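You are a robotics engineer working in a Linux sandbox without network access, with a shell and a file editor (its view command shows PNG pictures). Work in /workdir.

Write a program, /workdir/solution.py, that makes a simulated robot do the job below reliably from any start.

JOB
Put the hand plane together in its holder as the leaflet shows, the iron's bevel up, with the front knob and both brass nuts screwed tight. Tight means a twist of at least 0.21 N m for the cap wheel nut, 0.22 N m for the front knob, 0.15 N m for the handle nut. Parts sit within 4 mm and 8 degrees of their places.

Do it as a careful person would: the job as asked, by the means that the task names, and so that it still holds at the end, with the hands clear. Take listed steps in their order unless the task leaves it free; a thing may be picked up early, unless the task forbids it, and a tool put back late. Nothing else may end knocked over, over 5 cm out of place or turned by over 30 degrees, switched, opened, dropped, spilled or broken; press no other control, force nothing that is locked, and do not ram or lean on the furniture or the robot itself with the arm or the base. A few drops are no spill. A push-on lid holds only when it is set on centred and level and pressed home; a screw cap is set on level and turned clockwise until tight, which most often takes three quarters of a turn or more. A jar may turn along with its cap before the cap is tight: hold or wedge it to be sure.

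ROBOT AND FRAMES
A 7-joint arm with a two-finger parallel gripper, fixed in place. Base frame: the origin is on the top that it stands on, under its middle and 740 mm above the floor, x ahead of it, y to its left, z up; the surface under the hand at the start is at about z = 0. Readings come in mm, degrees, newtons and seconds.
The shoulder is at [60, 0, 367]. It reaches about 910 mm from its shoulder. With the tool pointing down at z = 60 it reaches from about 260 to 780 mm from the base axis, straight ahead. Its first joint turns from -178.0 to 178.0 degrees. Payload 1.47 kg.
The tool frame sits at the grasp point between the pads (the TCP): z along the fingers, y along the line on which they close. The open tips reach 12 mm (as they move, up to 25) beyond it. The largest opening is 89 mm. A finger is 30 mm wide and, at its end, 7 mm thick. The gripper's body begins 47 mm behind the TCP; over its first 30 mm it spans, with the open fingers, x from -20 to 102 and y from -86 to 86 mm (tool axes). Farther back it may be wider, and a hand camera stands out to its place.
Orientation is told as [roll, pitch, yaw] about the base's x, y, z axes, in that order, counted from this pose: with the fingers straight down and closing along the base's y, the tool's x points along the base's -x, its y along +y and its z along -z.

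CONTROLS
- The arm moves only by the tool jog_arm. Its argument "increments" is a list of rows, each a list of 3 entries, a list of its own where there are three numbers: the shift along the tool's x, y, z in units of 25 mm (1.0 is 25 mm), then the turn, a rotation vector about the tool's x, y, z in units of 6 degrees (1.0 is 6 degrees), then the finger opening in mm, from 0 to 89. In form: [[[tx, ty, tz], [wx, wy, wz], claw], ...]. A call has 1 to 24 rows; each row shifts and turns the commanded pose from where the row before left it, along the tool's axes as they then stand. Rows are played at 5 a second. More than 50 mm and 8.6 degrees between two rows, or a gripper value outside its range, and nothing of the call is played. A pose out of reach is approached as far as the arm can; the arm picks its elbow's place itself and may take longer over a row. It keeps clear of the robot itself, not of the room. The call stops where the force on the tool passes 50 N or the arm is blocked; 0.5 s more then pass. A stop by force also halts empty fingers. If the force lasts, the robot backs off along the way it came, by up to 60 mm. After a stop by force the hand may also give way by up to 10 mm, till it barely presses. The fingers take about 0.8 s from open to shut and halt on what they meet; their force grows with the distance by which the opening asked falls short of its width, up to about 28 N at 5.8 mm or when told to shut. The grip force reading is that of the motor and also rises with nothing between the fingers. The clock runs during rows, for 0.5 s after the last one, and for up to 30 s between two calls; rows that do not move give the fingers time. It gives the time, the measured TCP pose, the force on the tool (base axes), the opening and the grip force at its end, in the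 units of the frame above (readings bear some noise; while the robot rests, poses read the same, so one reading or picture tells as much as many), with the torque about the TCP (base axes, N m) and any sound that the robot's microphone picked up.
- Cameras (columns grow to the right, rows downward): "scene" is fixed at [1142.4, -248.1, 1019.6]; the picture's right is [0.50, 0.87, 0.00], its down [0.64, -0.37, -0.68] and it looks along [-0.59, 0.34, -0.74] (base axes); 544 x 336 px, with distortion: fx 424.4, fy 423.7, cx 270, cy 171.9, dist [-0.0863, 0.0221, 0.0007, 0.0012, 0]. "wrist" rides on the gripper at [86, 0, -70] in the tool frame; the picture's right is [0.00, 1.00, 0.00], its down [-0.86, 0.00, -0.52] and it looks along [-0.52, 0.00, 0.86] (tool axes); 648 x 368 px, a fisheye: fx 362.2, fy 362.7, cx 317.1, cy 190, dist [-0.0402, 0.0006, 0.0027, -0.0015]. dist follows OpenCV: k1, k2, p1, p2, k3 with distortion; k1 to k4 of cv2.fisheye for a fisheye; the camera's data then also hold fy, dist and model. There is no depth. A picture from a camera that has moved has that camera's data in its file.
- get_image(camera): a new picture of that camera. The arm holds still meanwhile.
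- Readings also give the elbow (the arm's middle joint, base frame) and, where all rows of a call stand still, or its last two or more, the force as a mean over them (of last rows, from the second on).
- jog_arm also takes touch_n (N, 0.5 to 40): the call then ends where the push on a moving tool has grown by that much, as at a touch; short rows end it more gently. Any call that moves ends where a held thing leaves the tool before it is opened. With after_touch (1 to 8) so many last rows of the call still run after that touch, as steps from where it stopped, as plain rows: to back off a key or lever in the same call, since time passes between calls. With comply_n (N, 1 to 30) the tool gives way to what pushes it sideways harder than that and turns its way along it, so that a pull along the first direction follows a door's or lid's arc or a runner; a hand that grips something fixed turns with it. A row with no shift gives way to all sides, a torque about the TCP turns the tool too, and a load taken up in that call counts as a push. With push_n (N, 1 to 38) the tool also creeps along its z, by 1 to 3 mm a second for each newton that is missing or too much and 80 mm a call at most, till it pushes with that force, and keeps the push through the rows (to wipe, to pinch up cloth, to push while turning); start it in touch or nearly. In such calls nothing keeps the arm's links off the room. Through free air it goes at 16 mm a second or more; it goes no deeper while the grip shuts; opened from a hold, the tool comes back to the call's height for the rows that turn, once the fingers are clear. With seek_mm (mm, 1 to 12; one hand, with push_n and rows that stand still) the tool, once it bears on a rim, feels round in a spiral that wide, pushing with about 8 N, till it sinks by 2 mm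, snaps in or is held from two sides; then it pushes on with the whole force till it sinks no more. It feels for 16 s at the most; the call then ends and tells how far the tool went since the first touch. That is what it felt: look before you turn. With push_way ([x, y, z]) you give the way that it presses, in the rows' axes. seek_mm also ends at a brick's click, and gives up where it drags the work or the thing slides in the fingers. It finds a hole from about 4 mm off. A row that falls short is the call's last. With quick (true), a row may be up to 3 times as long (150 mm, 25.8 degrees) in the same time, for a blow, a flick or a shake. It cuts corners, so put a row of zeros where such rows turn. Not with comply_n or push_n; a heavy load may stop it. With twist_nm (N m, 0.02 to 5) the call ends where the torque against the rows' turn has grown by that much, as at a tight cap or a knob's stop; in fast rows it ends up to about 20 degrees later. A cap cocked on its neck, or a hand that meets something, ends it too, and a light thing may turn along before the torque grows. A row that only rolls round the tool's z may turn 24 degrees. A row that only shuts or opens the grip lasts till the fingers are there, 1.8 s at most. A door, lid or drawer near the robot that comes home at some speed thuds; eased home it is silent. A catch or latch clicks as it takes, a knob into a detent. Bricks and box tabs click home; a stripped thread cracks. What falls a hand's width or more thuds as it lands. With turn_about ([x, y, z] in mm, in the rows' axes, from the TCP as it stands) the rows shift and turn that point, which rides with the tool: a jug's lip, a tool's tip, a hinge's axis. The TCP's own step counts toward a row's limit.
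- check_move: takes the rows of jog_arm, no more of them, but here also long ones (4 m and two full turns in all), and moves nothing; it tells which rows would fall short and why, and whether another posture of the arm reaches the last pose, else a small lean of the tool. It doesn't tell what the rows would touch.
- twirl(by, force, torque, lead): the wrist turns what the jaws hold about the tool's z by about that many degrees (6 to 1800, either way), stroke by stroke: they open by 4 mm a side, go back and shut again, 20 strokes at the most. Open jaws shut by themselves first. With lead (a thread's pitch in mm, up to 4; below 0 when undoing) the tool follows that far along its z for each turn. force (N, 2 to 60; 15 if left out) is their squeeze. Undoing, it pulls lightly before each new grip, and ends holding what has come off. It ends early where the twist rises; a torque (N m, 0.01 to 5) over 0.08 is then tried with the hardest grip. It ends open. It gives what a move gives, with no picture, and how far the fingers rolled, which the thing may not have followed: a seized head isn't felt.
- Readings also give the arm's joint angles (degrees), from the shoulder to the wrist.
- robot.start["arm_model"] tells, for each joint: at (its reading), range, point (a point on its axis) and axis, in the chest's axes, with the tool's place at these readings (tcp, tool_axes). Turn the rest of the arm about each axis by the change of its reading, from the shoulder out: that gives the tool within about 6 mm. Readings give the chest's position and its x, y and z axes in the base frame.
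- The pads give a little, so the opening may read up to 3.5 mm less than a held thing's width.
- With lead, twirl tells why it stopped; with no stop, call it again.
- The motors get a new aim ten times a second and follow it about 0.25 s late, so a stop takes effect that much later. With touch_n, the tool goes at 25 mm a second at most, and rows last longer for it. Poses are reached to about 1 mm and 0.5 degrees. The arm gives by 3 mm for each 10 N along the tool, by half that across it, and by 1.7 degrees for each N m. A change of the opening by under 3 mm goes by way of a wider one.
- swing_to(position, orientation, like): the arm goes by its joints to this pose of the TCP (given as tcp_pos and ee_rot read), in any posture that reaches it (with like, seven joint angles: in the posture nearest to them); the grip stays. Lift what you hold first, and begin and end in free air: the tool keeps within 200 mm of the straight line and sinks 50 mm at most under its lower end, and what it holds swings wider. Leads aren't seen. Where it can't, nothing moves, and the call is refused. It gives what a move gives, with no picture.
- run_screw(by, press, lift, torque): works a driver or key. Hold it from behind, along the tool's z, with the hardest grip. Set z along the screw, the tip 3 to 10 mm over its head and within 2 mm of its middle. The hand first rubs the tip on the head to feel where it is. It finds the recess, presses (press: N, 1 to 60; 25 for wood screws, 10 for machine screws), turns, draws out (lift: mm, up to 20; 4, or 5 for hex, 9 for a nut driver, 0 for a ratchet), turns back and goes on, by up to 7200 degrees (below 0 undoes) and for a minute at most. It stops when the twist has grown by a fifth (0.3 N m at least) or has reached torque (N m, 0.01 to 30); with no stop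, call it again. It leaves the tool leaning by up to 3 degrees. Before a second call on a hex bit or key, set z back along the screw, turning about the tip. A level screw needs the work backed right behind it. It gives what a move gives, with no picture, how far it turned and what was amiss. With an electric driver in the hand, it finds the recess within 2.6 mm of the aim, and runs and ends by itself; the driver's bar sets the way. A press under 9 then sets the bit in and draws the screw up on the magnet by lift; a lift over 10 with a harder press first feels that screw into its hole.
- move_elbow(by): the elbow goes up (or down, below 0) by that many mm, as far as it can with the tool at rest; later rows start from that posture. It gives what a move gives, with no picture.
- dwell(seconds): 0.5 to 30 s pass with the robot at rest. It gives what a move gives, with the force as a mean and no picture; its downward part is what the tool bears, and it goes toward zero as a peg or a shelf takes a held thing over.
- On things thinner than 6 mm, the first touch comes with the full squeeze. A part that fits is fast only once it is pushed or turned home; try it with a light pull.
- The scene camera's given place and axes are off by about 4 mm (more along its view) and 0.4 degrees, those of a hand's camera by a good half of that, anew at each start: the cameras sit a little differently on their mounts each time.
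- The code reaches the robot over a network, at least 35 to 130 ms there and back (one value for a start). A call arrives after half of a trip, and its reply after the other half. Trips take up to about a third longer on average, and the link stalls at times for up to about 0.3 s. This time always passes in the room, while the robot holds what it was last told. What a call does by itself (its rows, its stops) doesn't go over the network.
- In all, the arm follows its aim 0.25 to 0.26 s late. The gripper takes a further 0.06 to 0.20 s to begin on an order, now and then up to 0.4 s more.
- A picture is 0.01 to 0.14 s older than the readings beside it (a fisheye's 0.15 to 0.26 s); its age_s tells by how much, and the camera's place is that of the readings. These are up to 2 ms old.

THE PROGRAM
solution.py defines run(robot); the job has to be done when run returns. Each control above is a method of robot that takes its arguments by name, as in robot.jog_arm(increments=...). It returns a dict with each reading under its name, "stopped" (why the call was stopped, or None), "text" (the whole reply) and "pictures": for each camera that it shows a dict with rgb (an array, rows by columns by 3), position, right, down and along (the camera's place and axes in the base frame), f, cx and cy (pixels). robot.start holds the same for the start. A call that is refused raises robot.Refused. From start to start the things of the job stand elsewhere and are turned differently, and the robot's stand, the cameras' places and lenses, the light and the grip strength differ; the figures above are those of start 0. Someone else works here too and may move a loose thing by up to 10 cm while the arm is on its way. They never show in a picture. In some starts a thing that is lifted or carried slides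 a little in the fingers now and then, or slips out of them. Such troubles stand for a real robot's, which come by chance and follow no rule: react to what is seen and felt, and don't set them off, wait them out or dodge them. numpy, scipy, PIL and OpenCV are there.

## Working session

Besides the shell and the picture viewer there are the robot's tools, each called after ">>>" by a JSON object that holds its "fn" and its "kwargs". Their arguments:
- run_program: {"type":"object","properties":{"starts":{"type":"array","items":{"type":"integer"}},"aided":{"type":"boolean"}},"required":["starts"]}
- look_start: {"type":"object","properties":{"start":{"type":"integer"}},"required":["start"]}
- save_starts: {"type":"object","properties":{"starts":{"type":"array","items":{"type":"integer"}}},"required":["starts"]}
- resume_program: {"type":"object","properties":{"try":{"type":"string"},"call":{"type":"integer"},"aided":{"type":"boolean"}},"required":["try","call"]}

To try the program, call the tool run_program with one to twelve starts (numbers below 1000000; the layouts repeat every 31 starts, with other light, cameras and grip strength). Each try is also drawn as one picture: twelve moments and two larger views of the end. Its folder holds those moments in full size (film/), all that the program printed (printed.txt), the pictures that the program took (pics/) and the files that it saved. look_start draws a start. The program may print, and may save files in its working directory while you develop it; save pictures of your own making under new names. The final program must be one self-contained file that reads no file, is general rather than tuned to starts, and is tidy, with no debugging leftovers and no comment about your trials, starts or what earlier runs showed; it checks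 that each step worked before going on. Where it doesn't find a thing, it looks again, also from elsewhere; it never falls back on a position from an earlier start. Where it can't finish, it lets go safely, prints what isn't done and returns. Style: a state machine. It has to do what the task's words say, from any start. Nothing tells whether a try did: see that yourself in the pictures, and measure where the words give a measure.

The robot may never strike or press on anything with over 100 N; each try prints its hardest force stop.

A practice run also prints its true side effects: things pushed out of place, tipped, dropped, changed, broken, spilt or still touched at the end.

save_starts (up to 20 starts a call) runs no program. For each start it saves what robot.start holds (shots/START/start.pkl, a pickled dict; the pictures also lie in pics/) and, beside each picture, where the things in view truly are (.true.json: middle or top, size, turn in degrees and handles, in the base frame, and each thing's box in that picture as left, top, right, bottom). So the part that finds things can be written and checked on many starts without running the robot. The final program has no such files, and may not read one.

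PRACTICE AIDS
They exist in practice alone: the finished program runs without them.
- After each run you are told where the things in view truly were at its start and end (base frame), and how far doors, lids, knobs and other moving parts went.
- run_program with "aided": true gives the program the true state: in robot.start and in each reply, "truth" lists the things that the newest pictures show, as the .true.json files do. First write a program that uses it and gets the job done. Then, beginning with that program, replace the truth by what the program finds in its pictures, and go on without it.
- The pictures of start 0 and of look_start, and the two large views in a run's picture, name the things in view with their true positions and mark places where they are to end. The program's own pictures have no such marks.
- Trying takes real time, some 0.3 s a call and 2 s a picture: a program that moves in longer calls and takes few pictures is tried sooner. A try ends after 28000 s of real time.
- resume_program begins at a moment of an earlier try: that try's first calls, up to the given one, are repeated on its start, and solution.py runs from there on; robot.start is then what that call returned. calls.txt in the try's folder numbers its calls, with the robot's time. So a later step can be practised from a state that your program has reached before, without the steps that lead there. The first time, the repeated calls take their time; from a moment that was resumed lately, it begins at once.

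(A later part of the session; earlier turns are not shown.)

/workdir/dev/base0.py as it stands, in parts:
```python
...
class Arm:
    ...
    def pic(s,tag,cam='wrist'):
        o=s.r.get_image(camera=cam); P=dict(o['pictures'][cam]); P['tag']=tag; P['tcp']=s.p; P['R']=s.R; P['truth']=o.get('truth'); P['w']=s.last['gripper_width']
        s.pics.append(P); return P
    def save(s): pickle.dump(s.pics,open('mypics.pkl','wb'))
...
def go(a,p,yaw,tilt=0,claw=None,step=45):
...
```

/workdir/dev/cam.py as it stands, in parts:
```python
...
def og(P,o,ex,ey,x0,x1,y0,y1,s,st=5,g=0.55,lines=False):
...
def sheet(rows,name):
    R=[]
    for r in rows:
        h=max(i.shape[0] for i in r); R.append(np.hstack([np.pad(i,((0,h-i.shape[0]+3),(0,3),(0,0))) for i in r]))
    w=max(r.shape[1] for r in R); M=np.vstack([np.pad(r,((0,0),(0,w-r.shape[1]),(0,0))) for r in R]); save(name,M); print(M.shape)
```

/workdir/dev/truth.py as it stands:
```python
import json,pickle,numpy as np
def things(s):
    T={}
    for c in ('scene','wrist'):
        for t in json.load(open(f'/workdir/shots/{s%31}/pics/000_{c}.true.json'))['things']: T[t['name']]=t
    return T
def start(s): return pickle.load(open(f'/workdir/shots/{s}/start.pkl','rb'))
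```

View /workdir/pics/o.png

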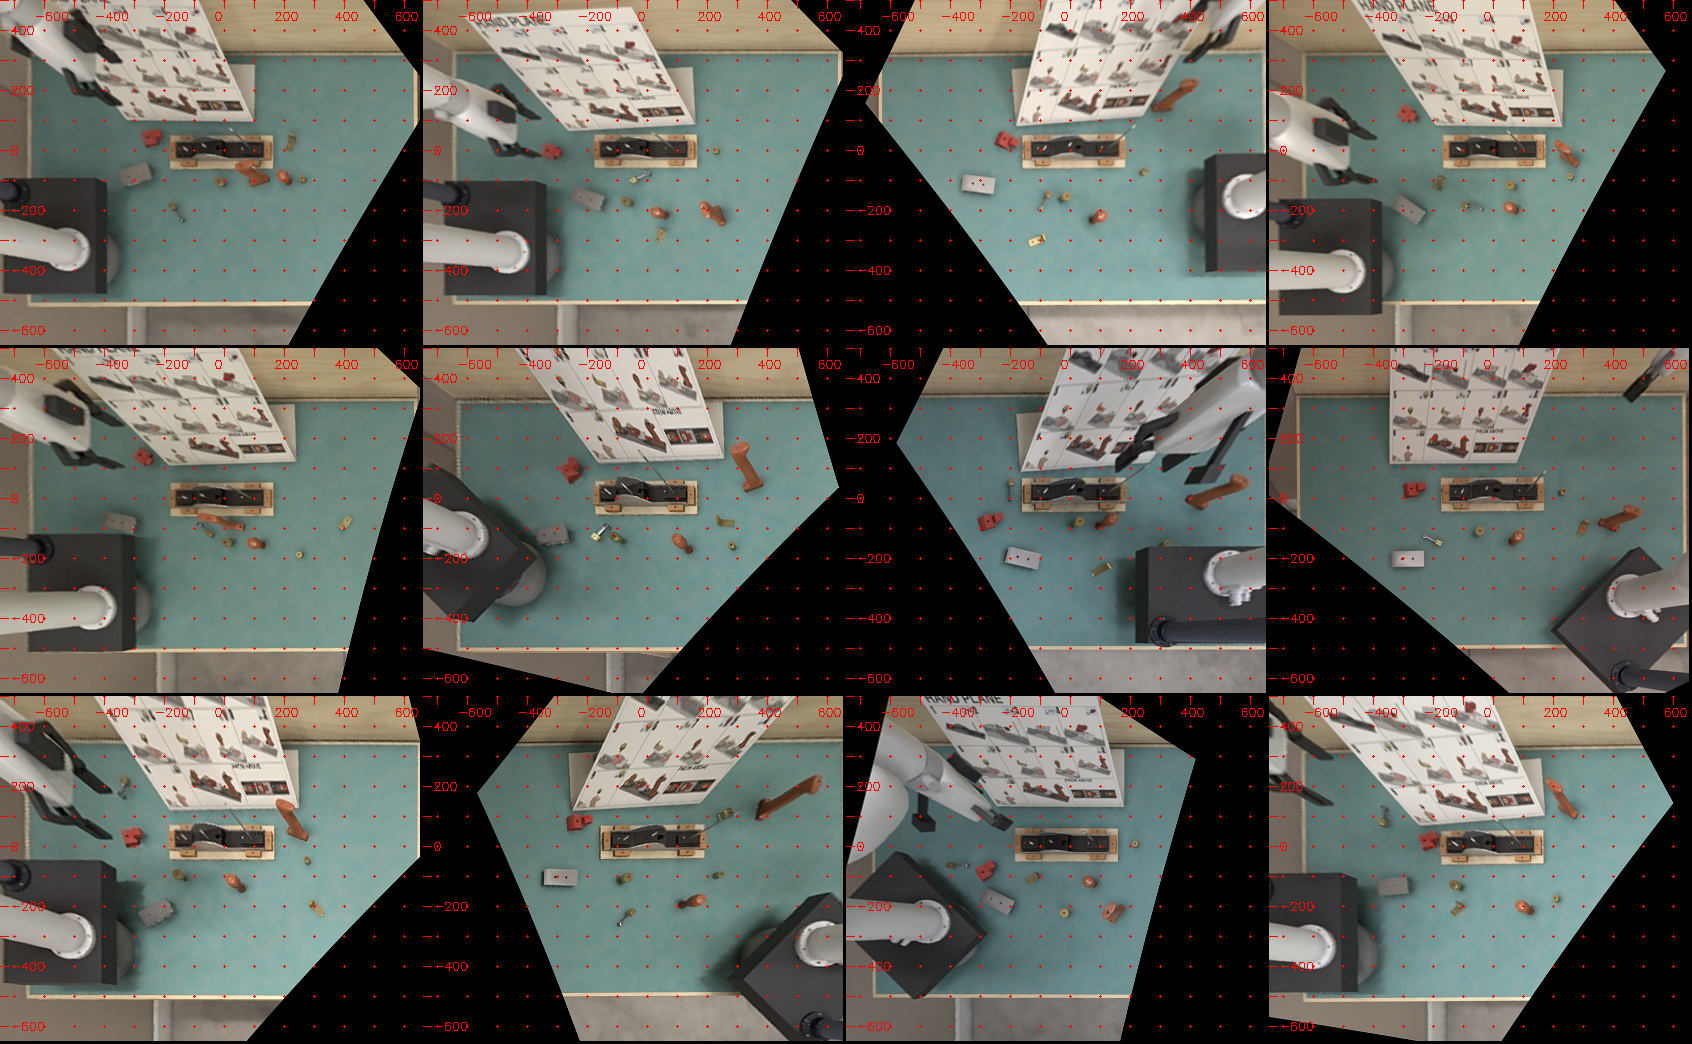

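```bash
cd /workdir
cd dev; cat > m1_geom.py <<'EOF'
"""Assembles the hand plane in its holder, step by step as the leaflet shows.

Lengths are in mm, angles in degrees, poses are 4 x 4 matrices. The frames of the
plane and of its parts have x towards the plane's rear and z up, with z = 0 on the
surface that the thing stands on.
"""
import itertools

import cv2
import numpy as np
from scipy.optimize import least_squares
from scipy.spatial.transform import Rotation


class Trouble(Exception):
    """A step did not work out."""


# ---------------------------------------------------------------- geometry

def frame(xyz=(0, 0, 0), yaw=0.0, pitch=0.0, roll=0.0):
    (cy, cp, cr), (sy, sp, sr) = (f(np.radians([yaw, pitch, roll])) for f in (np.cos, np.sin))
    return np.array([[cy * cp, cy * sp * sr - sy * cr, cy * sp * cr + sy * sr, xyz[0]],
                     [sy * cp, sy * sp * sr + cy * cr, sy * sp * cr - cy * sr, xyz[1]],
                     [-sp, cp * sr, cp * cr, xyz[2]],
                     [0, 0, 0, 1.0]])


def twist(six):
    """The pose of a shift and a rotation vector."""
    pose = frame(six[:3])
    pose[:3, :3] = cv2.Rodrigues(np.radians(np.asarray(six[3:6], float)))[0]
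    return pose


def untwist(pose):
    return np.r_[pose[:3, 3], Rotation.from_matrix(pose[:3, :3]).as_rotvec(degrees=True)]


def inv(pose):
    return np.linalg.inv(pose)


def apply(pose, points):
    return np.asarray(points, float) @ pose[:3, :3].T + pose[:3, 3]


def moved_to(pose, xyz):
    out = pose.copy()
    out[:3, 3] = xyz
    return out


def raised(pose, dz):
    return frame((0, 0, dz)) @ pose


def wrap(angle):
    return (angle + 180.0) % 360.0 - 180.0


def heading(pose):
    return np.degrees(np.arctan2(pose[1, 0], pose[0, 0]))


def tilt_of(pose):
    return np.degrees(np.arccos(np.clip(pose[2, 2], -1, 1)))


def norm(v):
    return np.linalg.norm(v, axis=-1)


DOWN = np.diag([-1.0, 1.0, -1.0, 1.0])


def split_turn(tool):
    """A tool's orientation as a lean (a level rotation vector) and a yaw."""
    upright = tool @ DOWN
    axis = np.cross([0, 0, 1.0], upright[:3, 2])
    lean = axis / max(norm(axis), 1e-9) * tilt_of(upright)
    return lean, heading(twist(np.r_[0, 0, 0, -lean]) @ upright)


def tool_pose(xyz, yaw, lean=(0, 0, 0)):
    return twist(np.r_[xyz, lean]) @ frame(yaw=yaw) @ DOWN


def box_points(low, high, step=12.0):
    """Points on the surface of a box."""
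    axes = [np.linspace(a, b, max(2, int(np.ceil((b - a) / step)) + 1)) for a, b in zip(low, high)]
    grid = np.stack(np.meshgrid(*axes), -1).reshape(-1, 3)
    return grid[(np.isclose(grid, low) | np.isclose(grid, high)).any(1)]


def box_distance(points, low, high):
    low, high = np.asarray(low, float), np.asarray(high, float)
    out = np.abs(points - (low + high) / 2) - (high - low) / 2
    return norm(np.maximum(out, 0)) + np.minimum(out.max(-1), 0)


def post_distance(points, xy, radius, top):
    out = np.stack([norm(points[:, :2] - xy) - radius, points[:, 2] - top], -1)
    return norm(np.maximum(out, 0)) + np.minimum(out.max(-1), 0)


EOF
cat > m2_parts.py <<'EOF'
# ---------------------------------------------------------------- the things

def ring(centre, radius, axis=2, n=32):
    a = np.linspace(0, 2 * np.pi, n, endpoint=False)
    flat = np.c_[radius * np.cos(a), radius * np.sin(a), np.zeros(n)]
    return np.roll(flat, axis + 1, axis=1) + centre


def lathe(profile, x=0.0):
    return np.vstack([ring((x, 0, z), r) for r, z in profile])


def prism(outline, half_width):
    return np.array([(x, y, z) for x, z in outline for y in (-half_width, half_width)], float)


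def block(low, high):
    return np.array(list(itertools.product(*zip(low, high))), float)


def oval(front, rear, half_width, z, power=3.0):
    """A level section between an ellipse and a rectangle."""
    unit = ring((0, 0, 0), 1.0)[:, :2]
    unit = np.sign(unit) * np.abs(unit) ** (2 / power)
    return np.c_[(front + rear) / 2 + unit[:, 0] * (rear - front) / 2, unit[:, 1] * half_width,
                 np.full(len(unit), z)]


def loft(sections):
    return [np.vstack([oval(*a), oval(*b)]) for a, b in zip(sections, sections[1:])]


class Grasp:
    """A way to hold a part: where the middle of the fingertips goes, and how the hand stands."""

    def __init__(self, tips, width, yaw=0.0, lean=0.0, cost=0.0):
        self.tips, self.width, self.yaw, self.lean, self.cost = tips, width, yaw, lean, cost
        self.opening = min(width + 18, 89)
        self.tool = (frame(tips, yaw, lean) @ DOWN @ frame((0, 0, -tip_reach(width))))


def tip_reach(opening):
    """How far the fingertips reach beyond the TCP."""
    return float(np.interp(opening, [0, 20, 35, 50, 70, 89], [24.8, 25.2, 24.5, 23.0, 19.0, 12.4]))


class Part:
    """A loose part: convex pieces, marks (rims of holes) and its seat in the plane's frame."""

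    def __init__(self, name, pieces, marks, seat, grasps, fetches, torque=None):
        self.name, self.pieces, self.marks, self.seat = name, pieces, marks, seat
        self.grasps, self.fetches, self.torque = grasps, fetches, torque
        self.round = torque is not None
        points = np.vstack(pieces)
        self.low, self.high = points.min(0), points.max(0)
        self.middle = (self.low + self.high) / 2
        self.radius = norm(points[:, :2]).max()
        self.cloud = box_points(self.low, self.high)

    def distance(self, pose, points):
        if self.round and tilt_of(pose) < 10:
            return post_distance(points, pose[:2, 3], self.radius, pose[2, 3] + self.high[2])
        return box_distance(apply(inv(pose), points), self.low, self.high)


def leaning(centre, width, yaws, depth, floor, leans=range(-60, 61, 10), cost=0.0):
    """Grasps whose tips go `depth` past `centre` along the fingers, but not under `floor`."""
    out = []
    for yaw, lean in itertools.product(yaws, leans):
        tips = apply(frame(centre, yaw, lean), (0, 0, -depth))
        tips[2] = max(tips[2], floor + 15 * abs(np.sin(np.radians(lean))))
        out.append(Grasp(tips, width, yaw, lean, cost + abs(lean) / 20))
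    return out


def on_bed(hole_x, lift):
    """The seat of a part that lies `lift` above the bed with its hole over the cap stud."""
    return frame((CAP_STUD, 0, BED_Z), pitch=-BED_SLOPE) @ frame(
        (lift * np.tan(np.radians(BED_SLOPE)) - hole_x, 0, lift))


BED_SLOPE, BED_Z = 12.0, 18.9
FRONT_PIN, FRONT_STUD, CAP_STUD, POCKET, REAR_PIN, ROD = -126.0, -105.0, -32.0, 2.7, 80.0, 106.0
ROD_TOP, BOSS_Z, REST_HEIGHT = 127.0, 17.0, 14.0
SCREWS = np.array([(-105, -40.7, 14.2), (-105, 40.7, 14.2), (105, -40.7, 14.2), (105, 40.7, 14.2),
                   (-155.9, 0, 14.2), (155.9, 0, 14.2)])
ALL_ROUND = range(0, 360, 30)

ADJUSTER = Part(
    "depth adjuster",
    [lathe([(6.5, 0), (6.5, 11)], -27), lathe([(2, 11), (2, 20.5)], -27),
     np.vstack([ring((x, 0, 9), 2.5, 0) for x in (-21, 14)]),
     np.vstack([ring((x, 0, 9), 9, 0) for x in (14, 33.5)])],
    [], frame((POCKET + 27, 0, 12)),
    [Grasp((23, 0, 5.0), 18, 0, -14), Grasp((23, 0, 5.8), 18, 180, 18, cost=1)],
    leaning((24, 0, 9), 18, (0, 180), 7, 1.0, range(-30, 31, 10))
    + leaning((-27, 0, 8), 13, (90, 270), 7, 1.0, range(-30, 31, 10), cost=3)[:0])
IRON = Part(
    "plane iron",
    [prism([(-53, 0), (53, 0), (53, 4.8), (-46.5, 4.8)], 25.5)],
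    [ring((-18.5, 0, 4.8), 4.25), ring((16.3, 0, 4.8), 3.75)], on_bed(-18.5, 0) @ frame((-0.5, 0, 0)),
    [Grasp((48, 0, -0.8), 51, 0, 0), Grasp((48, 0, -0.8), 51, 0, 8, cost=0.5)],
    [Grasp((x, 0, 0.7 + 15 * abs(np.sin(np.radians(lean)))), 51, yaw, lean, abs(lean) / 20 + abs(x) / 30)
     for x in (-20, 0, 20, 35) for yaw in (0, 180) for lean in range(-40, 41, 10)])
CAP = Part(
    "lever cap",
    [prism([(-35.5, 0), (10, 0), (11.5, 9), (-21.5, 16)], 22),
     prism([(5, 11), (10, 19), (21, 23), (33, 21.5), (35.5, 17.5), (33, 12), (28, 10), (7, 10)], 12)],
    [apply(frame((-11.5, 0, 13.8), pitch=BED_SLOPE), ring((0, 0, 0), 4.0))], on_bed(-14.4, 4.8),
    [Grasp((25, 0, 10.5), 24, 0, 6), Grasp((25, 0, 11.5), 24, 180, 8, cost=1)],
    leaning((-10, 0, 8), 44, (0, 180), 8, 1.0, range(-40, 41, 10)))
WHEEL_NUT = Part(
    "cap wheel nut",
    [lathe([(7, 0), (7, 16)]), lathe([(14.5, 16), (14.5, 28)])],
    [ring((0, 0, 28), 3.15)], frame((CAP_STUD, 0, 37.9)),
    [Grasp((0, 0, 18.5), 29, yaw) for yaw in ALL_ROUND],
    leaning((0, 0, 22), 29, ALL_ROUND, 10, 1.0, range(-50, 51, 10)), torque=0.21)
LEVER = Part(
    "mouth lever",
    [block((-24, -11, 0), (24, 11, 3)), block((-24, -11, 0), (-19, 11, 20))],
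    [ring((-9.3, 0, 3), 2.9), ring((11.7, 0, 3), 3.8)], frame((FRONT_STUD - 11.7, 0, BOSS_Z)),
    [Grasp((-14, 0, 1.3), 22, 180), Grasp((-14, 0, 1.3), 22, 0, cost=0.5)],
    leaning((-21, 0, 12), 22, (0, 180), 10, 1.0, range(-50, 51, 10))
    + leaning((-21.5, 0, 14), 5, (90, 270), 8, 4.5, range(-50, 51, 10), cost=0.5))
KNOB = Part(
    "front knob",
    [lathe([(13, 0), (13, 3), (10, 12)]),
     lathe([(10, 12), (10.5, 17), (16.5, 28), (19, 36), (18, 43), (15, 49), (5, 53)])],
    [ring((0, 0, 53), 5.0)], frame((FRONT_STUD, 0, BOSS_Z + 3)),
    [Grasp((0, 0, 25), 38, yaw) for yaw in ALL_ROUND],
    leaning((0, 0, 37), 38, ALL_ROUND, 12, 1.0, range(-50, 51, 10)), torque=0.22)
HANDLE = Part(
    "plane handle",
    loft([(-34, 33.5, 12, 0, 5), (-34, 33.5, 12, 9, 5), (-31, 30, 11, 13, 4), (-14, 25, 11, 19, 3),
          (-13, 23.5, 10.5, 30, 3), (-16, 19, 10.5, 55, 3), (-22, 12, 11, 78, 3), (-23, 16, 11.3, 88, 3),
          (-22.5, 33, 11.3, 96, 3), (-20, 32, 9.5, 100, 3)]),
    [ring((0, 0, 100), 3.2)], frame((ROD, 0, BOSS_Z)),
    [Grasp((-3, 0, 66), 22, 0), Grasp((-3, 0, 66), 22, 180, cost=0.5)],
    leaning((-4, 0, 80), 22, (0, 180), 14, 1.0, range(-70, 71, 10))
    + leaning((-3, 0, 68), 35, (90, 270), 10, 1.0, (-70, -60, -50, -40, 40, 50, 60, 70), cost=2))
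HANDLE_NUT = Part(
    "handle nut",
    [lathe([(10.5, 0), (10.5, 15)])],
    [ring((0, 0, 15), 3.0)], frame((ROD, 0, BOSS_Z + 100)),
    [Grasp((0, 0, 3.5), 21, yaw) for yaw in ALL_ROUND],
    leaning((0, 0, 8), 21, ALL_ROUND, 7, 1.0, range(-50, 51, 10)), torque=0.15)
PARTS = [ADJUSTER, IRON, CAP, WHEEL_NUT, LEVER, KNOB, HANDLE, HANDLE_NUT]

LEAFLET_WIDTH, LEAFLET_DEPTH, LEAFLET_HEIGHT, LEAFLET_LEAN = 420.0, 193.0, 265.0, 27.0
BACK_WALL, SIDE_WALLS, BENCH_FRONT = 320.0, 630.0, -490.0
SHOULDER = np.array([60.0, 0.0, 367.0])


EOF
cat > m4_plan.py <<'EOF'
# ---------------------------------------------------------------- planning

class Chain:
    """The arm's kinematics, from the model that the robot gives."""

    def __init__(self, start):
        model = start["arm_model"]
        chest = np.array(start["chest position"])
        self.at, self.range = np.array(model["at"]), np.array(model["range"])
        self.points, self.axes = np.array(model["point"]) + chest, np.array(model["axis"])
        self.axes /= norm(self.axes)[:, None]
        self.tool = frame(np.array(model["tcp"]) + chest)
        self.tool[:3, :3] = Rotation.from_matrix(np.array(model["tool_axes"]).T).as_matrix()

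    def forward(self, q):
        """The tool's pose, and a point on each joint's axis with its direction."""
        turn, shift, points, axes = np.eye(3), np.zeros(3), [], []
        for point, axis, angle in zip(self.points, self.axes, np.radians(q - self.at)):
            points.append(turn @ point + shift)
            axes.append(turn @ axis)
            turn = turn @ cv2.Rodrigues(axis * angle)[0]
            shift = points[-1] - turn @ point
        pose = frame(shift)
        pose[:3, :3] = turn
        return pose @ self.tool, np.array(points), np.array(axes)

    def solve(self, tool, seed=None):
        """Joint angles with the elbow up and some room to each limit, or None."""
        if norm(apply(tool, (0, 0, -247)) - SHOULDER) > 722:
            return None
        if seed is None:
            wrist = apply(tool, (0, 0, -247)) - SHOULDER
            way = np.degrees(np.arctan2(wrist[1], wrist[0]))
            far = norm(wrist[:2])
            q = np.array([way, np.interp(far, [200, 700], [0, 65]), 0, np.interp(far, [200, 700], [160, 55]),
                          0, 35, wrap(way - split_turn(tool)[1] - 180)])
        else:
            q = np.array(seed, float)
        for _ in range(40):
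            pose, points, axes = self.forward(q)
            turn = cv2.Rodrigues(tool[:3, :3] @ pose[:3, :3].T)[0].ravel()
            error = np.r_[tool[:3, 3] - pose[:3, 3], 200 * turn]
            if norm(error) < 0.5:
                break
            jacobian = np.vstack([np.cross(axes, pose[:3, 3] - points).T, 200 * axes.T])
            gain = jacobian.T @ np.linalg.inv(jacobian @ jacobian.T + 30 * np.eye(6))
            relax = -0.3 * np.radians(q) * [0, 0, 1, 0, 0.1, 0, 0] * min(1.0, norm(error) / 20)
            step = np.degrees(gain @ error + relax - gain @ (jacobian @ relax))
            q = q + step * min(1.0, 20 / np.abs(step).max())
        else:
            return None
        if seed is None:
            q[6] = wrap(q[6])
        roomy = np.all((q > self.range[:, 0] + 9) & (q < self.range[:, 1] - 9))
        return q if roomy and q[3] > 36 else None

    def forearm(self, q):
        """Points along the links from the elbow to the flange."""
        points = self.forward(q)[1]
        return np.vstack([np.linspace(points[3], points[4], 6), np.linspace(points[4], points[6], 4)])


PALM = np.vstack([box_points((-30, -62, -150), (30, 62, -40)), box_points((-58, -22, -115), (-35, 22, -72)),
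                  box_points((74, -18, -95), (108, 18, -58)), box_points((35, -6, -125), (80, 6, -85))])


def hand_points(opening):
    tip, side = tip_reach(opening), opening / 2
    finger = np.vstack([box_points((-15, side, tip - 14), (15, side + 8, tip), 6),
                        box_points((-15, side, tip - 55), (15, side + 17, tip - 14), 10),
                        box_points((-12, 30, -85), (12, 62 + 0.27 * opening, -45))])
    return np.vstack([finger, finger * [1, -1, 1], PALM])


class World:
    """What is known of the bench, and the free room that it leaves."""

    def __init__(self, chain):
        self.chain = chain
        self.holder = self.plane = self.leaflet = self.rest = None
        self.loose = {}
        self.fitted = []

    def room_distance(self, points):
        """The distance of each point from the robot's stand, the walls and the leaflet."""
        found = [box_distance(points, (-135, -130, 60), (135, 210, 100)),
                 post_distance(points, (0, 0), 112, 70), post_distance(points, SHOULDER[:2], 66, 420),
                 post_distance(points, (-100, 165), 45, 2000)]
        if self.holder is not None:
            local = apply(inv(self.holder), points)
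            found += [BACK_WALL - local[:, 1], SIDE_WALLS - np.abs(local[:, 0])]
        if self.leaflet is not None:
            local = apply(inv(self.leaflet), points)
            lean = np.radians(LEAFLET_LEAN)
            found.append(np.maximum(
                box_distance(local, (-LEAFLET_WIDTH / 2, 0, 0), (LEAFLET_WIDTH / 2, LEAFLET_DEPTH, LEAFLET_HEIGHT)),
                local[:, 2] * np.sin(lean) - local[:, 1] * np.cos(lean)))
        return np.min(found, axis=0)

    def clearance(self, points, without=None):
        """The least distance of the points from anything but the bench top and one part."""
        least = self.room_distance(points).min()
        points = points[points[:, 2] < 180]
        if len(points) == 0:
            return least
        found = [part.distance(pose, points) for part, pose in self.loose.items() if part is not without]
        if self.rest is not None and without is not IRON:
            found.append(box_distance(apply(inv(self.rest), points), (-40, -18, 0), (40, 18, REST_HEIGHT)))
        if self.holder is not None:
            local = apply(inv(self.holder), points)
            found += [box_distance(local, (-166, -55, 0), (166, 55, 15)),
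                      box_distance(local, (-146, -32, 0), (146, 32, 36)),
                      box_distance(local, (-70, -32, 0), (15, 32, 50)),
                      post_distance(local, (ROD, 0), 3, ROD_TOP)]
            found += [part.distance(part.seat, local) for part in self.fitted]
        return min([least] + [d.min() for d in found])

    def free(self, tool, q, cloud, margin, without=None):
        points = apply(tool, cloud)
        links = self.chain.forearm(q)
        return (points[:, 2].min() > min(margin, 0.0) - 0.5 and self.clearance(points, without) > margin
                and self.room_distance(links).min() > 58 and links[:, 2].min() > 165)

    def posture(self, tool, cloud, margin, without=None):
        """The joint angles at a pose if the arm reaches it and stands free there, else None."""
        if self.clearance(apply(tool, cloud), without) <= margin:
            return None
        q = self.chain.solve(tool)
        return q if q is not None and self.free(tool, q, cloud, margin, without) else None

    def route(self, start, q, goal, cloud):
        """The poses of a free way from `start` to `goal`, or None."""
        q_goal = self.chain.solve(goal)
        if q_goal is None:
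            return None
        a, b = start[:3, 3], goal[:3, 3]
        turn = wrap(split_turn(goal)[1] - split_turn(start)[1])
        expected = (q_goal[0] + q_goal[2] - q[0] - q[2]) - (q_goal[6] - q[6])
        turn += 360 * round((expected - turn) / 360)
        ends = [self.clearance(apply(pose, cloud)) for pose in (start, goal)]
        between = (a[:2] + b[:2]) / 2 - SHOULDER[:2]
        detours = [[], [SHOULDER[:2] + between / max(norm(between), 1) * 420]]
        if self.holder is not None:
            xa, xb = (apply(inv(self.holder), p)[0] for p in (a, b))
            detours += [[apply(self.holder, (x, y, 0))[:2] for x in xs]
                        for y in (-40, -180) for xs in ([xa], [xb], [xa, xb], [0])]
        below = max(pose[2, 3] - apply(pose, cloud)[:, 2].min() for pose in (start, goal))
        tries = [[a, b]]
        for height in (below + 75, below + 160, below + 220, below + 300):
            z = max(height, min(a[2], b[2]))
            tries += [[a, np.r_[a[:2], max(z, a[2])], *(np.r_[xy, z] for xy in via), np.r_[b[:2], max(z, b[2])], b]
                      for via in detours]
        for corners in tries:
            poses = interpolate(start, goal, corners, turn)
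            if self.follows(poses, q, cloud, (a, b), ends):
                return poses
        return None

    def follows(self, poses, q, cloud, ends, end_clearances):
        """Whether the arm gets through these poses; the margin shrinks towards tight ends."""
        margins = [min([20.0] + [0.7 * c - 1 + 0.15 * norm(pose[:3, 3] - p)
                                 for p, c in zip(ends, end_clearances)]) for pose in poses]
        if any(self.clearance(apply(pose, cloud)) <= m for pose, m in zip(poses, margins)):
            return False
        misses = 0
        for i, (pose, margin) in enumerate(zip(poses, margins)):
            solved = self.chain.solve(pose, q)
            if solved is None and misses == i and i < 4:
                misses += 1
                continue
            if solved is None or not self.free(pose, solved, cloud, margin):
                return False
            q = solved
        return True


def interpolate(start, goal, corners, turn, step=22.0, step_turn=4.0):
    """Poses along the corners; the hand turns on all legs but an upright first and last one."""
    (lean_a, yaw), (lean_b, _) = split_turn(start), split_turn(goal)
    legs = list(zip(corners, corners[1:]))
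    shares = np.array([norm((b - a)[:2]) + 1e-3 * (len(legs) == 1 or 0 < i < len(legs) - 1)
                       for i, (a, b) in enumerate(legs)])
    done = np.r_[0, np.cumsum(shares)] / shares.sum()
    swing = abs(turn) + norm(lean_b - lean_a)
    poses = []
    for (a, b), s0, s1 in zip(legs, done, done[1:]):
        n = int(np.ceil(max(norm(b - a) / step, swing * (s1 - s0) / step_turn) / 2)) * 2
        for u in np.arange(1, n + 1) / max(n, 1):
            s = s0 + (s1 - s0) * u
            poses.append(tool_pose(a + (b - a) * u, yaw + turn * s, lean_a + (lean_b - lean_a) * s))
    return poses or [goal]


def hover_over(tool, height):
    """The pose from which the hand comes in to a grasp."""
    way = np.array([0, 0, 1.0]) - tool[:3, 2]
    return moved_to(tool, tool[:3, 3] + way / norm(way) * height)


def can_pick(world, part, pose, grasp):
    """Whether the hand gets to a grasp, with the fingers open, and away again."""
    tool, cloud = pose @ grasp.tool, hand_points(grasp.opening)
    if world.clearance(apply(tool, hand_points(grasp.width)), part) < 2:
        return False
    return all(world.posture(hover_over(tool, h), cloud, margin, part) is not None
               for h, margin in ((0, 3), (30, 4), (70, 8)))


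EOF
cat > t_plan.py <<'EOF'
import time,sys
exec(open('m1_geom.py').read()+open('m2_parts.py').read()+open('m4_plan.py').read())
from truth import *
BODY={12:(500,300,0),13:(530,-35,-45),16:(500,400,0),18:(450,350,0)}
def world_of(s):
    T=things(s); w=World(Chain(start(s)))
    if 'plane body' in T: b=T['plane body']; w.holder=w.plane=frame((*b['centre'][:2],0),b['yaw'])
    else: w.holder=w.plane=frame((*BODY[s][:2],0),BODY[s][2])
    l=T.get('leaflet'); w.leaflet=(frame((*l['centre'][:2],0),l['yaw']) if l else w.holder@frame((0,200,0)))@frame((0,-96.5,0))
    for p in PARTS: t=T[p.name]; w.loose[p]=frame((*t['centre'][:2],14 if p is IRON else 0),t['yaw'])
    w.rest=raised(w.loose[IRON],-14)
    return w
if __name__=='__main__':
  for s in range(31):
    w=world_of(s); o=[]; t0=time.time()
    for p in PARTS:
        pose=w.loose[p]
        g=[g for g in p.grasps if can_pick(w,p,pose,g)]
        if not g:
            f=next((g for g in sorted(p.fetches,key=lambda g:g.cost) if can_pick(w,p,pose,g)),None)
            o.append('%s:%s'%(p.name,f and (f.yaw,f.lean,round(f.tips[0]))))
        elif not p.round and g[0] is not p.grasps[0]: o.append(p.name+'*')
        if not p.round and w.chain.solve(w.plane@p.seat@p.grasps[0].tool) is None: o.append('SEAT '+p.name)
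        del w.loose[p]; w.fitted.append(p)
    print(s,'%.1fs'%(time.time()-t0),'; '.join(o))
EOF
python3 t_plan.py
```

```text
0 0.5s mouth lever:(0, 10, -23); plane handle*
1 0.5s lever cap:(0, 0, -10)
2 0.5s depth adjuster:(0, 0, 24)
3 0.6s depth adjuster:None; plane iron*; handle nut:(0, -10, 1)
4 0.5s plane iron:(180, -30, 0); plane handle:(0, -10, -2); handle nut:(0, -10, 1)
5 0.5s plane iron:(180, -10, 0); handle nut:(0, 10, -1)
6 0.5s depth adjuster:None; plane iron:None; lever cap*; mouth lever:(0, -10, -19)
7 0.6s plane iron:(180, -30, 0); plane handle:(180, 20, 1)
8 0.6s plane handle:(90, -40, -3)
9 0.5s front knob:(60, -10, 1)
10 0.8s mouth lever:None; handle nut:None
11 0.5s plane iron:(180, -20, 0); mouth lever:(0, 10, -23); plane handle:(0, 10, -6)
12 0.6s plane iron*; mouth lever:(0, -10, -19); plane handle:(90, -40, -3)
13 0.6s depth adjuster:(180, -10, 23); plane iron:(180, -30, 20)
14 0.5s lever cap:(0, -10, -9); handle nut:(0, -10, 1)
15 0.6s plane handle:(270, 40, -3)
16 0.6s plane iron*; plane handle:(0, -30, 3)
17 0.6s mouth lever:None; handle nut:(30, -10, 1)
18 0.4s 
19 0.5s mouth lever:(90, 20, -22)
20 0.5s mouth lever:(90, -10, -22); plane handle:(0, 10, -6)
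21 0.5s lever cap:(0, 0, -10)
22 0.5s plane iron:(180, -20, 0)
23 0.5s 
24 0.5s depth adjuster:None; plane iron:(180, -20, 0)
25 0.3s plane iron*; mouth lever:(90, 0, -22); handle nut:(0, -10, 1)
26 0.6s depth adjuster:None; plane iron:(180, -30, 20); lever cap:(180, -20, -13); mouth lever*
27 0.6s plane iron*; lever cap:(0, 0, -10); plane handle:(90, -40, -3)
28 0.5s plane handle:(0, 30, -11)
29 0.5s plane iron:(180, -30, 0)
30 0.5s 
```

```bash
cd /workdir/dev; cat > t2.py <<'EOF'
from t_plan import *
import collections
for s,p in ((3,ADJUSTER),(6,ADJUSTER),(24,ADJUSTER),(26,ADJUSTER),(6,IRON),(10,LEVER),(10,HANDLE_NUT),(17,LEVER),(2,ADJUSTER),(1,CAP)):
    w=world_of(s)
    for q in PARTS[:PARTS.index(p)]: del w.loose[q]; w.fitted.append(q)
    pose=w.loose[p]; C=collections.Counter()
    for g in p.grasps+p.fetches:
        for h,m in ((0,3),(30,4),(70,8)):
            t=hover_over(pose@g.tool,h); pts=apply(t,hand_points(g.opening)); c=w.clearance(pts,p); q=w.chain.solve(t)
            if c<=m:
                who=[k.name for k,v in w.loose.items() if k is not p and k.distance(v,pts).min()<=m] or ['room' if w.room_distance(pts).min()<=m else 'holder']
                C[(h,who[0])]+=1;break
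            if q is None: C[(h,'ik')]+=1;break
            if not w.free(t,q,hand_points(g.opening),m,p): C[(h,'links' if pts[:,2].min()>-.5 else 'floor')]+=1;break
        else: C['ok']+=1
    print(s,p.name,np.round(pose[:2,3]),round(heading(pose)),dict(C))
EOF
python3 t2.py
```

```text
3 depth adjuster [598. -32.] -118 {(0, 'cap wheel nut'): 16}
6 depth adjuster [296. 249.] -42 {(0, 'plane handle'): 14, (0, 'holder'): 2}
24 depth adjuster [268. 161.] 44 {(0, 'holder'): 16}
26 depth adjuster [194. 132.] 136 {(0, 'room'): 16}
6 plane iron [ 21. 273.] -13 {(0, 'room'): 74}
10 mouth lever [102. 262.] 121 {(0, 'room'): 36, (0, 'ik'): 5, (0, 'floor'): 2, (0, 'links'): 3}
10 handle nut [184.  54.] -60 {(0, 'room'): 117, (0, 'ik'): 16, (0, 'floor'): 5, (0, 'links'): 6}
17 mouth lever [746. 356.] -157 {(0, 'ik'): 42, (0, 'links'): 3, (0, 'room'): 1}
2 depth adjuster [387. 263.] -154 {(0, 'holder'): 4, 'ok': 7, (0, 'links'): 2, (0, 'ik'): 3}
1 lever cap [297. 351.] -11 {(0, 'holder'): 4, (0, 'links'): 6, 'ok': 10}
```

```bash
cd /workdir/dev; cat > t2.py <<'EOF'
from t_plan import *
w=world_of(17); p=LEVER
for g in p.fetches[:11]:
    t=w.loose[p]@g.tool; q=w.chain.solve(t); print(g.yaw,g.lean,np.round(t[:3,3]),np.round(t[:3,2],2),q if q is None else np.round(q), q is not None and np.round([w.room_distance(w.chain.forearm(q)).min(),w.chain.forearm(q)[:,2].min(),apply(t,hand_points(g.opening))[:,2].min()]))
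w=world_of(10); p=HANDLE_NUT
for g in p.fetches:
  if g.yaw in (240,270):
    t=w.loose[p]@g.tool; q=w.chain.solve(t); print(g.yaw,g.lean,np.round(t[:3,3]),np.round(t[:3,2],2),round(w.clearance(apply(t,hand_points(g.opening)),p)),q if q is None else np.round(q), q is not None and np.round([w.room_distance(w.chain.forearm(q)).min(),w.chain.forearm(q)[:,2].min(),apply(t,hand_points(g.opening))[:,2].min()]))
EOF
python3 t2.py
cat > e4.py <<'EOF'
def run(robot):
    a=Arm(robot)
    C=np.array(robot.start['pictures']['scene']['position']); 
    go(a,[400,100,330],-60)
    p=np.array([690,30,330.]); az=np.degrees(np.arctan2(*(C-p)[[1,0]]))
    el=np.degrees(np.arctan2(C[2]-p[2]-70,np.linalg.norm((C-p)[:2])))
    print(az,el)
    go(a,[620,40,260],az-90)
    for yaw,w in ((az-90,89),(az-180,89),(az-180,60),(az-180,35),(az-180,10)):
        go(a,[620,40,260],yaw,claw=w); a.last=robot.dwell(seconds=1); a.pic(f'{yaw:.0f}_{w}','scene'); a.pic('w')
    a.save()
    go(a,[400,0,200],180,claw=40)
    t0=time.time()
    o=robot.check_move(increments=[[[-2,0,0],[0,0,0],40]]); print({k:v for k,v in o.items()})
    o=robot.check_move(increments=[[[-2,0,2],[0,0,0],40]]*5); print({k:v for k,v in o.items()})
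    a.last=robot.move_elbow(by=200); print(a.last['text'])
    a.last=robot.move_elbow(by=-50); print(a.last['text'])
    a.last=robot.move_elbow(by=200); print(a.last['text'])
EOF
cat base0.py e4.py > ../solution.py
```

```text
0 -50 [776. 369.  29.] [-0.71 -0.3  -0.64] None False
0 -40 [774. 368.  30.] [-0.59 -0.25 -0.77] None False
0 -30 [772. 367.  30.] [-0.46 -0.2  -0.87] None False
0 -20 [770. 366.  30.] [-0.31 -0.13 -0.94] None False
0 -10 [768. 365.  28.] [-0.16 -0.07 -0.98] None False
0 0 [765. 364.  27.] [ 0.  0. -1.] None False
0 10 [763. 363.  28.] [ 0.16  0.07 -0.98] None False
0 20 [761. 362.  30.] [ 0.31  0.13 -0.94] None False
0 30 [758. 361.  30.] [ 0.46  0.2  -0.87] [29. 76. -3. 58. -1. 16.  7.] [225. 160.   2.]
0 40 [756. 360.  30.] [ 0.59  0.25 -0.77] [31. 75. -6. 68. -1. -2. 10.] [227. 145.   2.]
0 50 [755. 360.  29.] [ 0.71  0.3  -0.64] [ 34.  78. -10.  71.   2. -18.  11.] [225. 125.   2.]
240 -50 [198.  54.  29.] [-0.77  0.   -0.64] 10 [  7.  32.   3. 147.   8.  50.   2.] [170. 125. -17.]
240 -40 [196.  54.  30.] [-0.64  0.   -0.77] 30 [  9.  25.   3. 156.  10.  39.   2.] [143. 145.   2.]
240 -30 [193.  54.  30.] [-0.5   0.   -0.87] 45 [ 11.  18.   4. 165.  14.  26.   1.] [109. 160.   2.]
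240 -20 [190.  54.  30.] [-0.34  0.   -0.94] 31 None False
240 -10 [187.  54.  28.] [-0.17  0.   -0.98] 12 None False
240 0 [184.  54.  26.] [ 0.  0. -1.] -2 None False
240 10 [181.  54.  28.] [ 0.17 -0.   -0.98] -12 None False
240 20 [178.  54.  30.] [ 0.34 -0.   -0.94] -28 None False
240 30 [175.  54.  30.] [ 0.5  -0.   -0.87] -52 None False
240 40 [172.  54.  30.] [ 0.64 -0.   -0.77] -63 None False
240 50 [170.  54.  29.] [ 0.77 -0.   -0.64] -63 None False
270 -50 [196.  61.  29.] [-0.66 -0.38 -0.64] 36 [ 28.  33.  -1. 146.  -2.  52.  -1.] [162. 125. -17.]
270 -40 [194.  60.  30.] [-0.56 -0.32 -0.77] 30 [ 28.  25.  -1. 155.  -3.  40.  -1.] [146. 145.   2.]
270 -30 [192.  59.  30.] [-0.43 -0.25 -0.87] 21 [ 27.  19.  -1. 165.  -4.  27.  -0.] [112. 160.   2.]
270 -20 [189.  57.  30.] [-0.3  -0.17 -0.94] 11 None False
270 -10 [187.  56.  28.] [-0.15 -0.09 -0.98] 1 None False
270 0 [184.  54.  26.] [ 0.  0. -1.] -8 None False
270 10 [181.  52.  28.] [ 0.15  0.09 -0.98] -16 None False
270 20 [179.  51.  30.] [ 0.3   0.17 -0.94] -31 None False
270 30 [176.  49.  30.] [ 0.43  0.25 -0.87] -48 None False
270 40 [174.  48.  30.] [ 0.56  0.32 -0.77] -62 None False
270 50 [172.  47.  29.] [ 0.66  0.38 -0.64] -64 None False
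```

>>> {"fn": "run_program", "kwargs": {"starts": [1]}}

```text
start 1: the program ran to its end; ended at 30 s after 28 calls; force stops 0; side effects: none; picture: runs/007_start1/film.png
truly, at the start (base frame, mm): depth adjuster middle [216.0, 277.0, 10.0], turned 90.0 degrees; plane iron middle [300.0, 212.0, 16.0], turned 13.0 degrees; lever cap middle [297.0, 351.0, 10.0], turned -11.0 degrees; mouth lever middle [505.0, 204.0, 10.0], turned -93.0 degrees; plane handle middle [743.0, 132.0, 50.0], turned 60.0 degrees; cap wheel nut middle [450.0, 197.0, 14.0], turned 30.0 degrees; front knob middle [603.0, 209.0, 27.0], turned 140.0 degrees; handle nut middle [671.0, 85.0, 8.0], turned 133.0 degrees; iron rest middle [301.0, 213.0, 7.0], turned 13.0 degrees; plane body middle [500.0, 350.0, 67.0], turned 0.0 degrees; leaflet middle [479.0, 549.0, 133.0], turned 0.0 degrees
truly, at the end (base frame, mm): depth adjuster middle [216.0, 277.0, 10.0], turned 90.0 degrees; plane iron middle [300.0, 212.0, 16.0], turned 13.0 degrees; lever cap middle [297.0, 351.0, 10.0], turned -11.0 degrees; mouth lever middle [505.0, 204.0, 10.0], turned -93.0 degrees; plane handle middle [743.0, 132.0, 50.0], turned 60.0 degrees; cap wheel nut middle [450.0, 197.0, 14.0], turned 30.0 degrees; front knob middle [603.0, 209.0, 27.0], turned 140.0 degrees; handle nut middle [671.0, 85.0, 8.0], turned 133.0 degrees; iron rest middle [301.0, 213.0, 7.0], turned 13.0 degrees; plane body middle [500.0, 350.0, 67.0], turned 0.0 degrees
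-24.891827256474535 26.153692708407835
{'stopped': None, 'text': 'every row is in reach', 'every row is in reach': '', 'pictures': {}}
{'stopped': None, 'text': "would fall short: row 5 (row 5: the arm would meet the robot's body; short by 68.0 mm and 0.0 degrees; no clear posture reaches the last pose from here; it does with the tool turned by [0.0, 30.0, 0.0] degrees about the base axes)", 'would fall short': "row 5 (row 5: the arm would meet the robot's body; short by 68.0 mm and 0.0 degrees; no clear posture reaches the last pose from here; it does with the tool turned by [0.0, 30.0, 0.0] degrees about the base axes)", 'pictures': {}}
t: 26.7
tcp_pos: [402.0, -2.1, 198.2]
ee_rot: [0.2, 0.1, -179.8]
contact_force: [0.1, 0.4, -0.4]
moment: [0.02, 0.02, 0.01]
gripper_width: 40.2
grip_force: 0.0
joint angles: [26.7, -13.2, -27.8, 153.1, -10.1, 39.0, 7.1]
elbow: [53.6, -31.1, 659.4]
out of reach, approached as far as the arm can: row 1
chest position: [-0.0, -0.2, 366.9]
chest axes: [[1.0, 0.0, 0.0], [0.0, 1.0, 0.0], [0.0, 0.0, 1.0]]
t: 28.3
tcp_pos: [401.8, -2.0, 197.9]
ee_rot: [0.2, 0.1, -179.8]
contact_force: [0.5, 0.1, -0.9]
moment: [-0.03, -0.03, 0.02]
gripper_width: 40.2
grip_force: 0.0
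joint angles: [70.4, -34.7, -72.3, 150.3, -44.5, 51.1, 32.9]
elbow: [55.2, -162.0, 617.7]
chest position: [-0.0, -0.2, 366.9]
chest axes: [[1.0, 0.0, 0.0], [0.0, 1.0, 0.0], [0.0, 0.0, 1.0]]
t: 29.9
tcp_pos: [401.5, -2.3, 198.4]
ee_rot: [0.2, 0.1, -179.8]
contact_force: [0.1, 0.0, 0.2]
moment: [-0.01, 0.0, -0.02]
gripper_width: 40.2
grip_force: 0.1
joint angles: [30.1, -13.8, -31.5, 153.1, -11.7, 39.2, 8.3]
elbow: [51.3, -38.2, 663.6]
out of reach, approached as far as the arm can: row 1
chest position: [-0.0, -0.2, 366.9]
chest axes: [[1.0, 0.0, 0.0], [0.0, 1.0, 0.0], [0.0, 0.0, 1.0]]
```

```bash
cd /workdir/dev; python3 -c "
from cam import *
import glob
ps=pickle.load(open(sorted(glob.glob('../runs/*/mypics.pkl'))[-1],'rb'))
S=[p for p in ps if p['tag']!='w']
ims=[og(P,P['tcp'],P['R'][:,0 if i==0 else 1],[0,0,1],-110 if i else -90,110 if i else 130,-35,200,2.4,st=10,g=.6) for i,P in enumerate(S)]
sheet([ims[:3],ims[3:]],'o')
"
```

```text
(1134, 1593, 3)
```

View /workdir/pics/o.png

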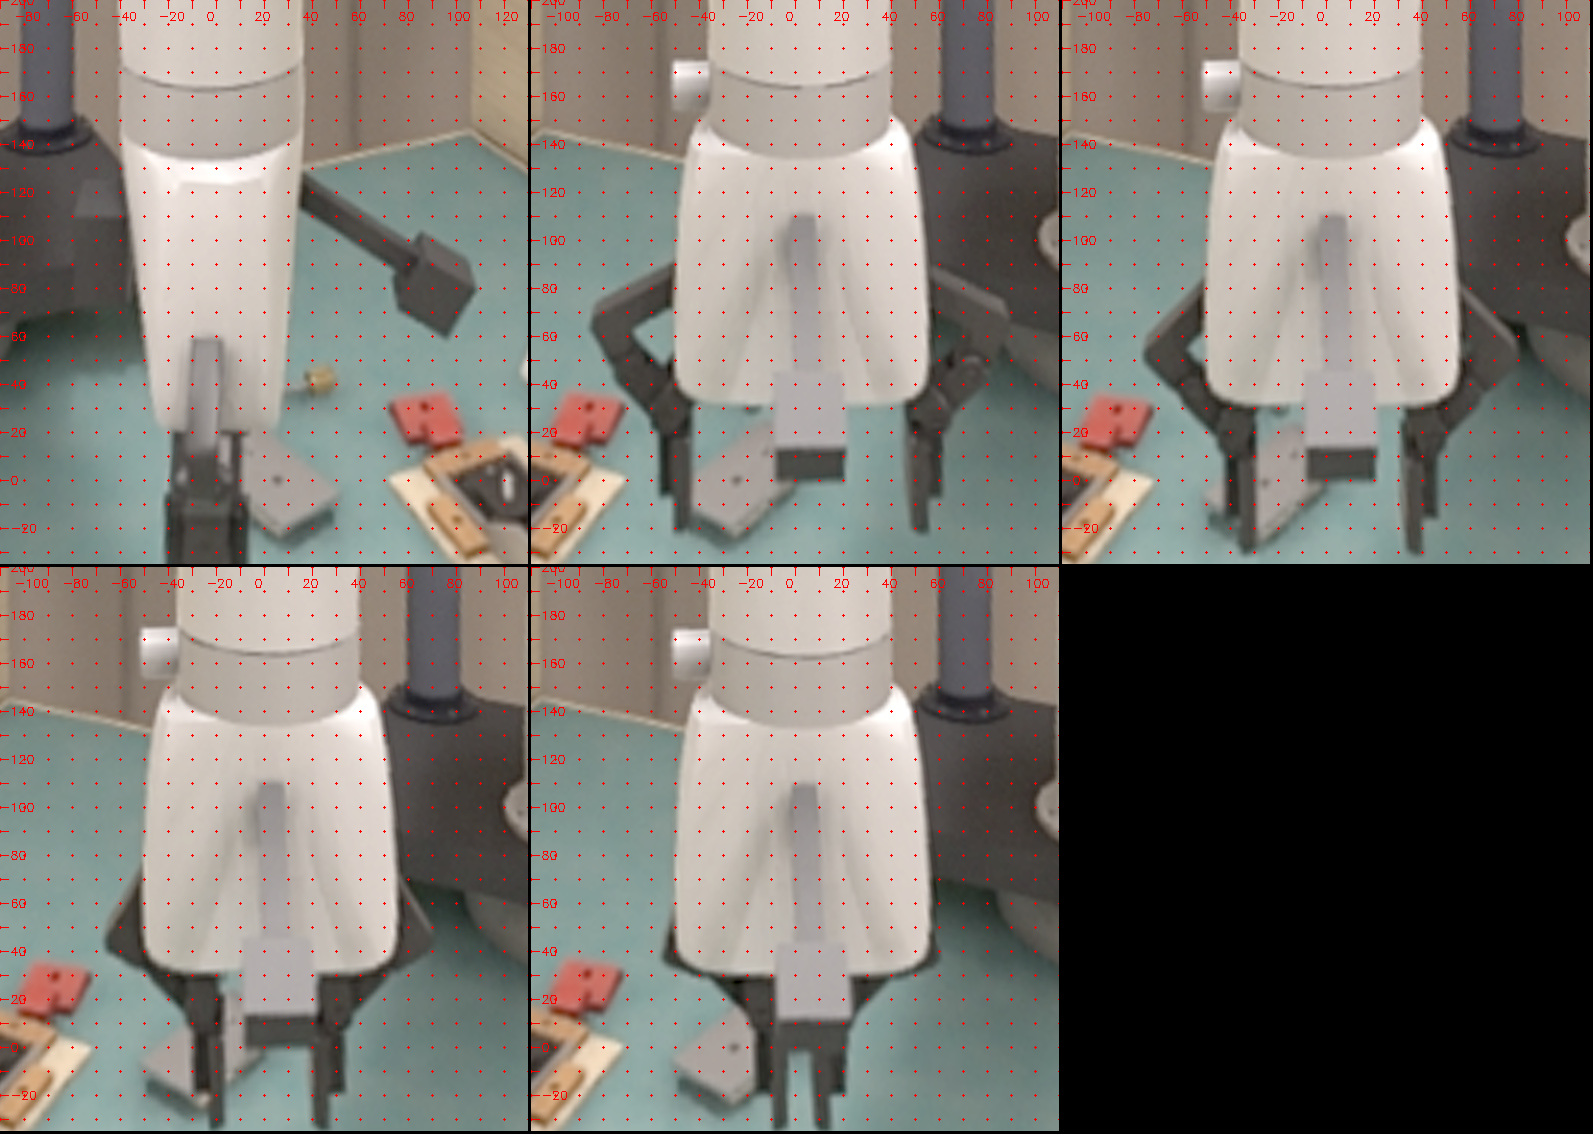

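```bash
cd /workdir/dev; python3 - <<'EOF'
import re
s=open('m4_plan.py').read()
a=s.index('PALM = '); b=s.index('class World')
s=s[:a]+'''PALM = np.vstack([box_points((-27, -53, -80), (27, 53, -42), 10), box_points((-37, -53, -150), (37, 53, -80)),
                  box_points((-57, -21, -115), (-35, 21, -75), 10), box_points((75, -14, -100), (108, 14, -61), 10),
                  np.linspace((38, 0, -124), (80, 0, -90), 7)])


def hand_points(opening):
    tip, side = tip_reach(opening), opening / 2
    knuckle = np.array([0, np.interp(opening, [10, 89], [57, 88]), np.interp(opening, [10, 60, 89], [-38, -52, -68])])
    finger = np.vstack([box_points((-15, side, tip - 15), (15, side + 7, tip), 6),
                        box_points((-15, side, tip - 48), (15, side + 13, tip - 15), 8),
                        *(np.linspace((x, side + 13, tip - 38), knuckle + (x, 0, 0), 6) for x in (-8, 8)),
                        np.linspace(knuckle, (0, 50, -88), 4)])
    return np.vstack([finger, finger * [1, -1, 1], PALM])


'''+s[b:]
s=s.replace('''                and self.room_distance(links).min() > 58 and links[:, 2].min() > 165)''','''                and self.clearance(links) > 58 and links[:, 2].min() > 100)''')
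s=s.replace("points[:, 2] < 180]","points[:, 2] < 200]")
open('m4_plan.py','w').write(s)
s=open('m2_parts.py').read()
s=s.replace('''    + leaning((-27, 0, 8), 13, (90, 270), 7, 1.0, range(-30, 31, 10), cost=3)[:0])''','''    + leaning((-27, 0, 8), 13, (0, 180), 7, 1.0, range(-30, 31, 10), cost=2)
    + leaning((0, 0, 8), 67, (90, 270), 7, 1.0, range(-30, 31, 10), cost=2.5))''')
s=s.replace("lean=0.0, cost=0.0):\n        self.tips","lean=0.0, cost=0.0, roll=0.0):\n        self.tips")
s=s.replace("frame(tips, yaw, lean) @ DOWN","frame(tips, yaw, lean, roll) @ DOWN").replace("min(width + 18, 89)","min(width + 15, 89)")
s=s.replace('''     for x in (-20, 0, 20, 35) for yaw in (0, 180) for lean in range(-40, 41, 10)])''','''     for x in (-20, 0, 20, 35) for yaw in (0, 180) for lean in range(-40, 41, 10)]
    + [Grasp((x, 0, 0.7 - 25.5 * np.sin(np.radians(abs(roll)))), 51, yaw, 0, 3 + abs(roll) / 5 + abs(x) / 30, roll)
       for x in (-35, -20, 0, 20, 35) for yaw in (0, 180) for roll in (-12, -8, 8, 12)])''')
open('m2_parts.py','w').write(s)
EOF
python3 t_plan.py
```

```text
0 0.7s mouth lever:(0, 10, -23); plane handle*
1 0.7s lever cap:(0, 0, -10)
2 0.7s 
3 0.8s plane iron*; handle nut:(0, -10, 1)
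4 0.7s plane iron:(180, -30, 0); plane handle:(0, -10, -2); handle nut:(0, -10, 1)
5 0.6s plane iron:(180, -10, 0); handle nut:(0, 10, -1)
6 0.7s depth adjuster*; plane iron:(0, 0, -35); lever cap*; mouth lever:(0, -10, -19)
7 0.8s plane iron:(180, -30, 0); plane handle:(180, 20, 1)
8 0.8s plane handle:(90, -40, -3)
9 0.6s front knob:(60, -10, 1)
10 0.8s mouth lever:(180, -30, -26); handle nut:(210, -30, -3)
11 0.7s plane iron:(180, -20, 0); mouth lever:(0, 10, -23); plane handle:(0, 10, -6)
12 0.8s plane iron*; mouth lever:(0, -10, -19); plane handle:(90, -40, -3)
13 0.7s depth adjuster:(180, -10, 23); plane iron:(180, -30, 0)
14 0.6s lever cap:(0, 0, -10); handle nut:(0, -10, 1)
15 0.8s plane handle:(270, 40, -3)
16 0.7s plane iron*; plane handle:(0, -30, 3)
17 0.7s mouth lever:(0, 30, -26); handle nut:(30, -10, 1)
18 0.5s 
19 0.6s mouth lever:(90, 20, -22)
20 0.6s mouth lever:(90, 0, -22); plane handle:(0, 10, -6)
21 0.6s lever cap:(0, 0, -10)
22 0.7s plane iron:(180, -20, 0)
23 0.6s 
24 0.7s depth adjuster:(180, -10, -28); plane iron:(180, -20, 0)
25 0.5s plane iron*; mouth lever:(90, 0, -22); handle nut:(0, -10, 1)
26 0.9s depth adjuster:(0, -30, -24); plane iron:(180, -30, 0); lever cap:(180, -20, -13); mouth lever*
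27 0.7s plane iron*; lever cap:(0, 0, -10); plane handle:(90, -40, -3)
28 0.7s plane handle:(0, 30, -11)
29 0.7s plane iron:(180, -30, 0)
30 0.7s 
```

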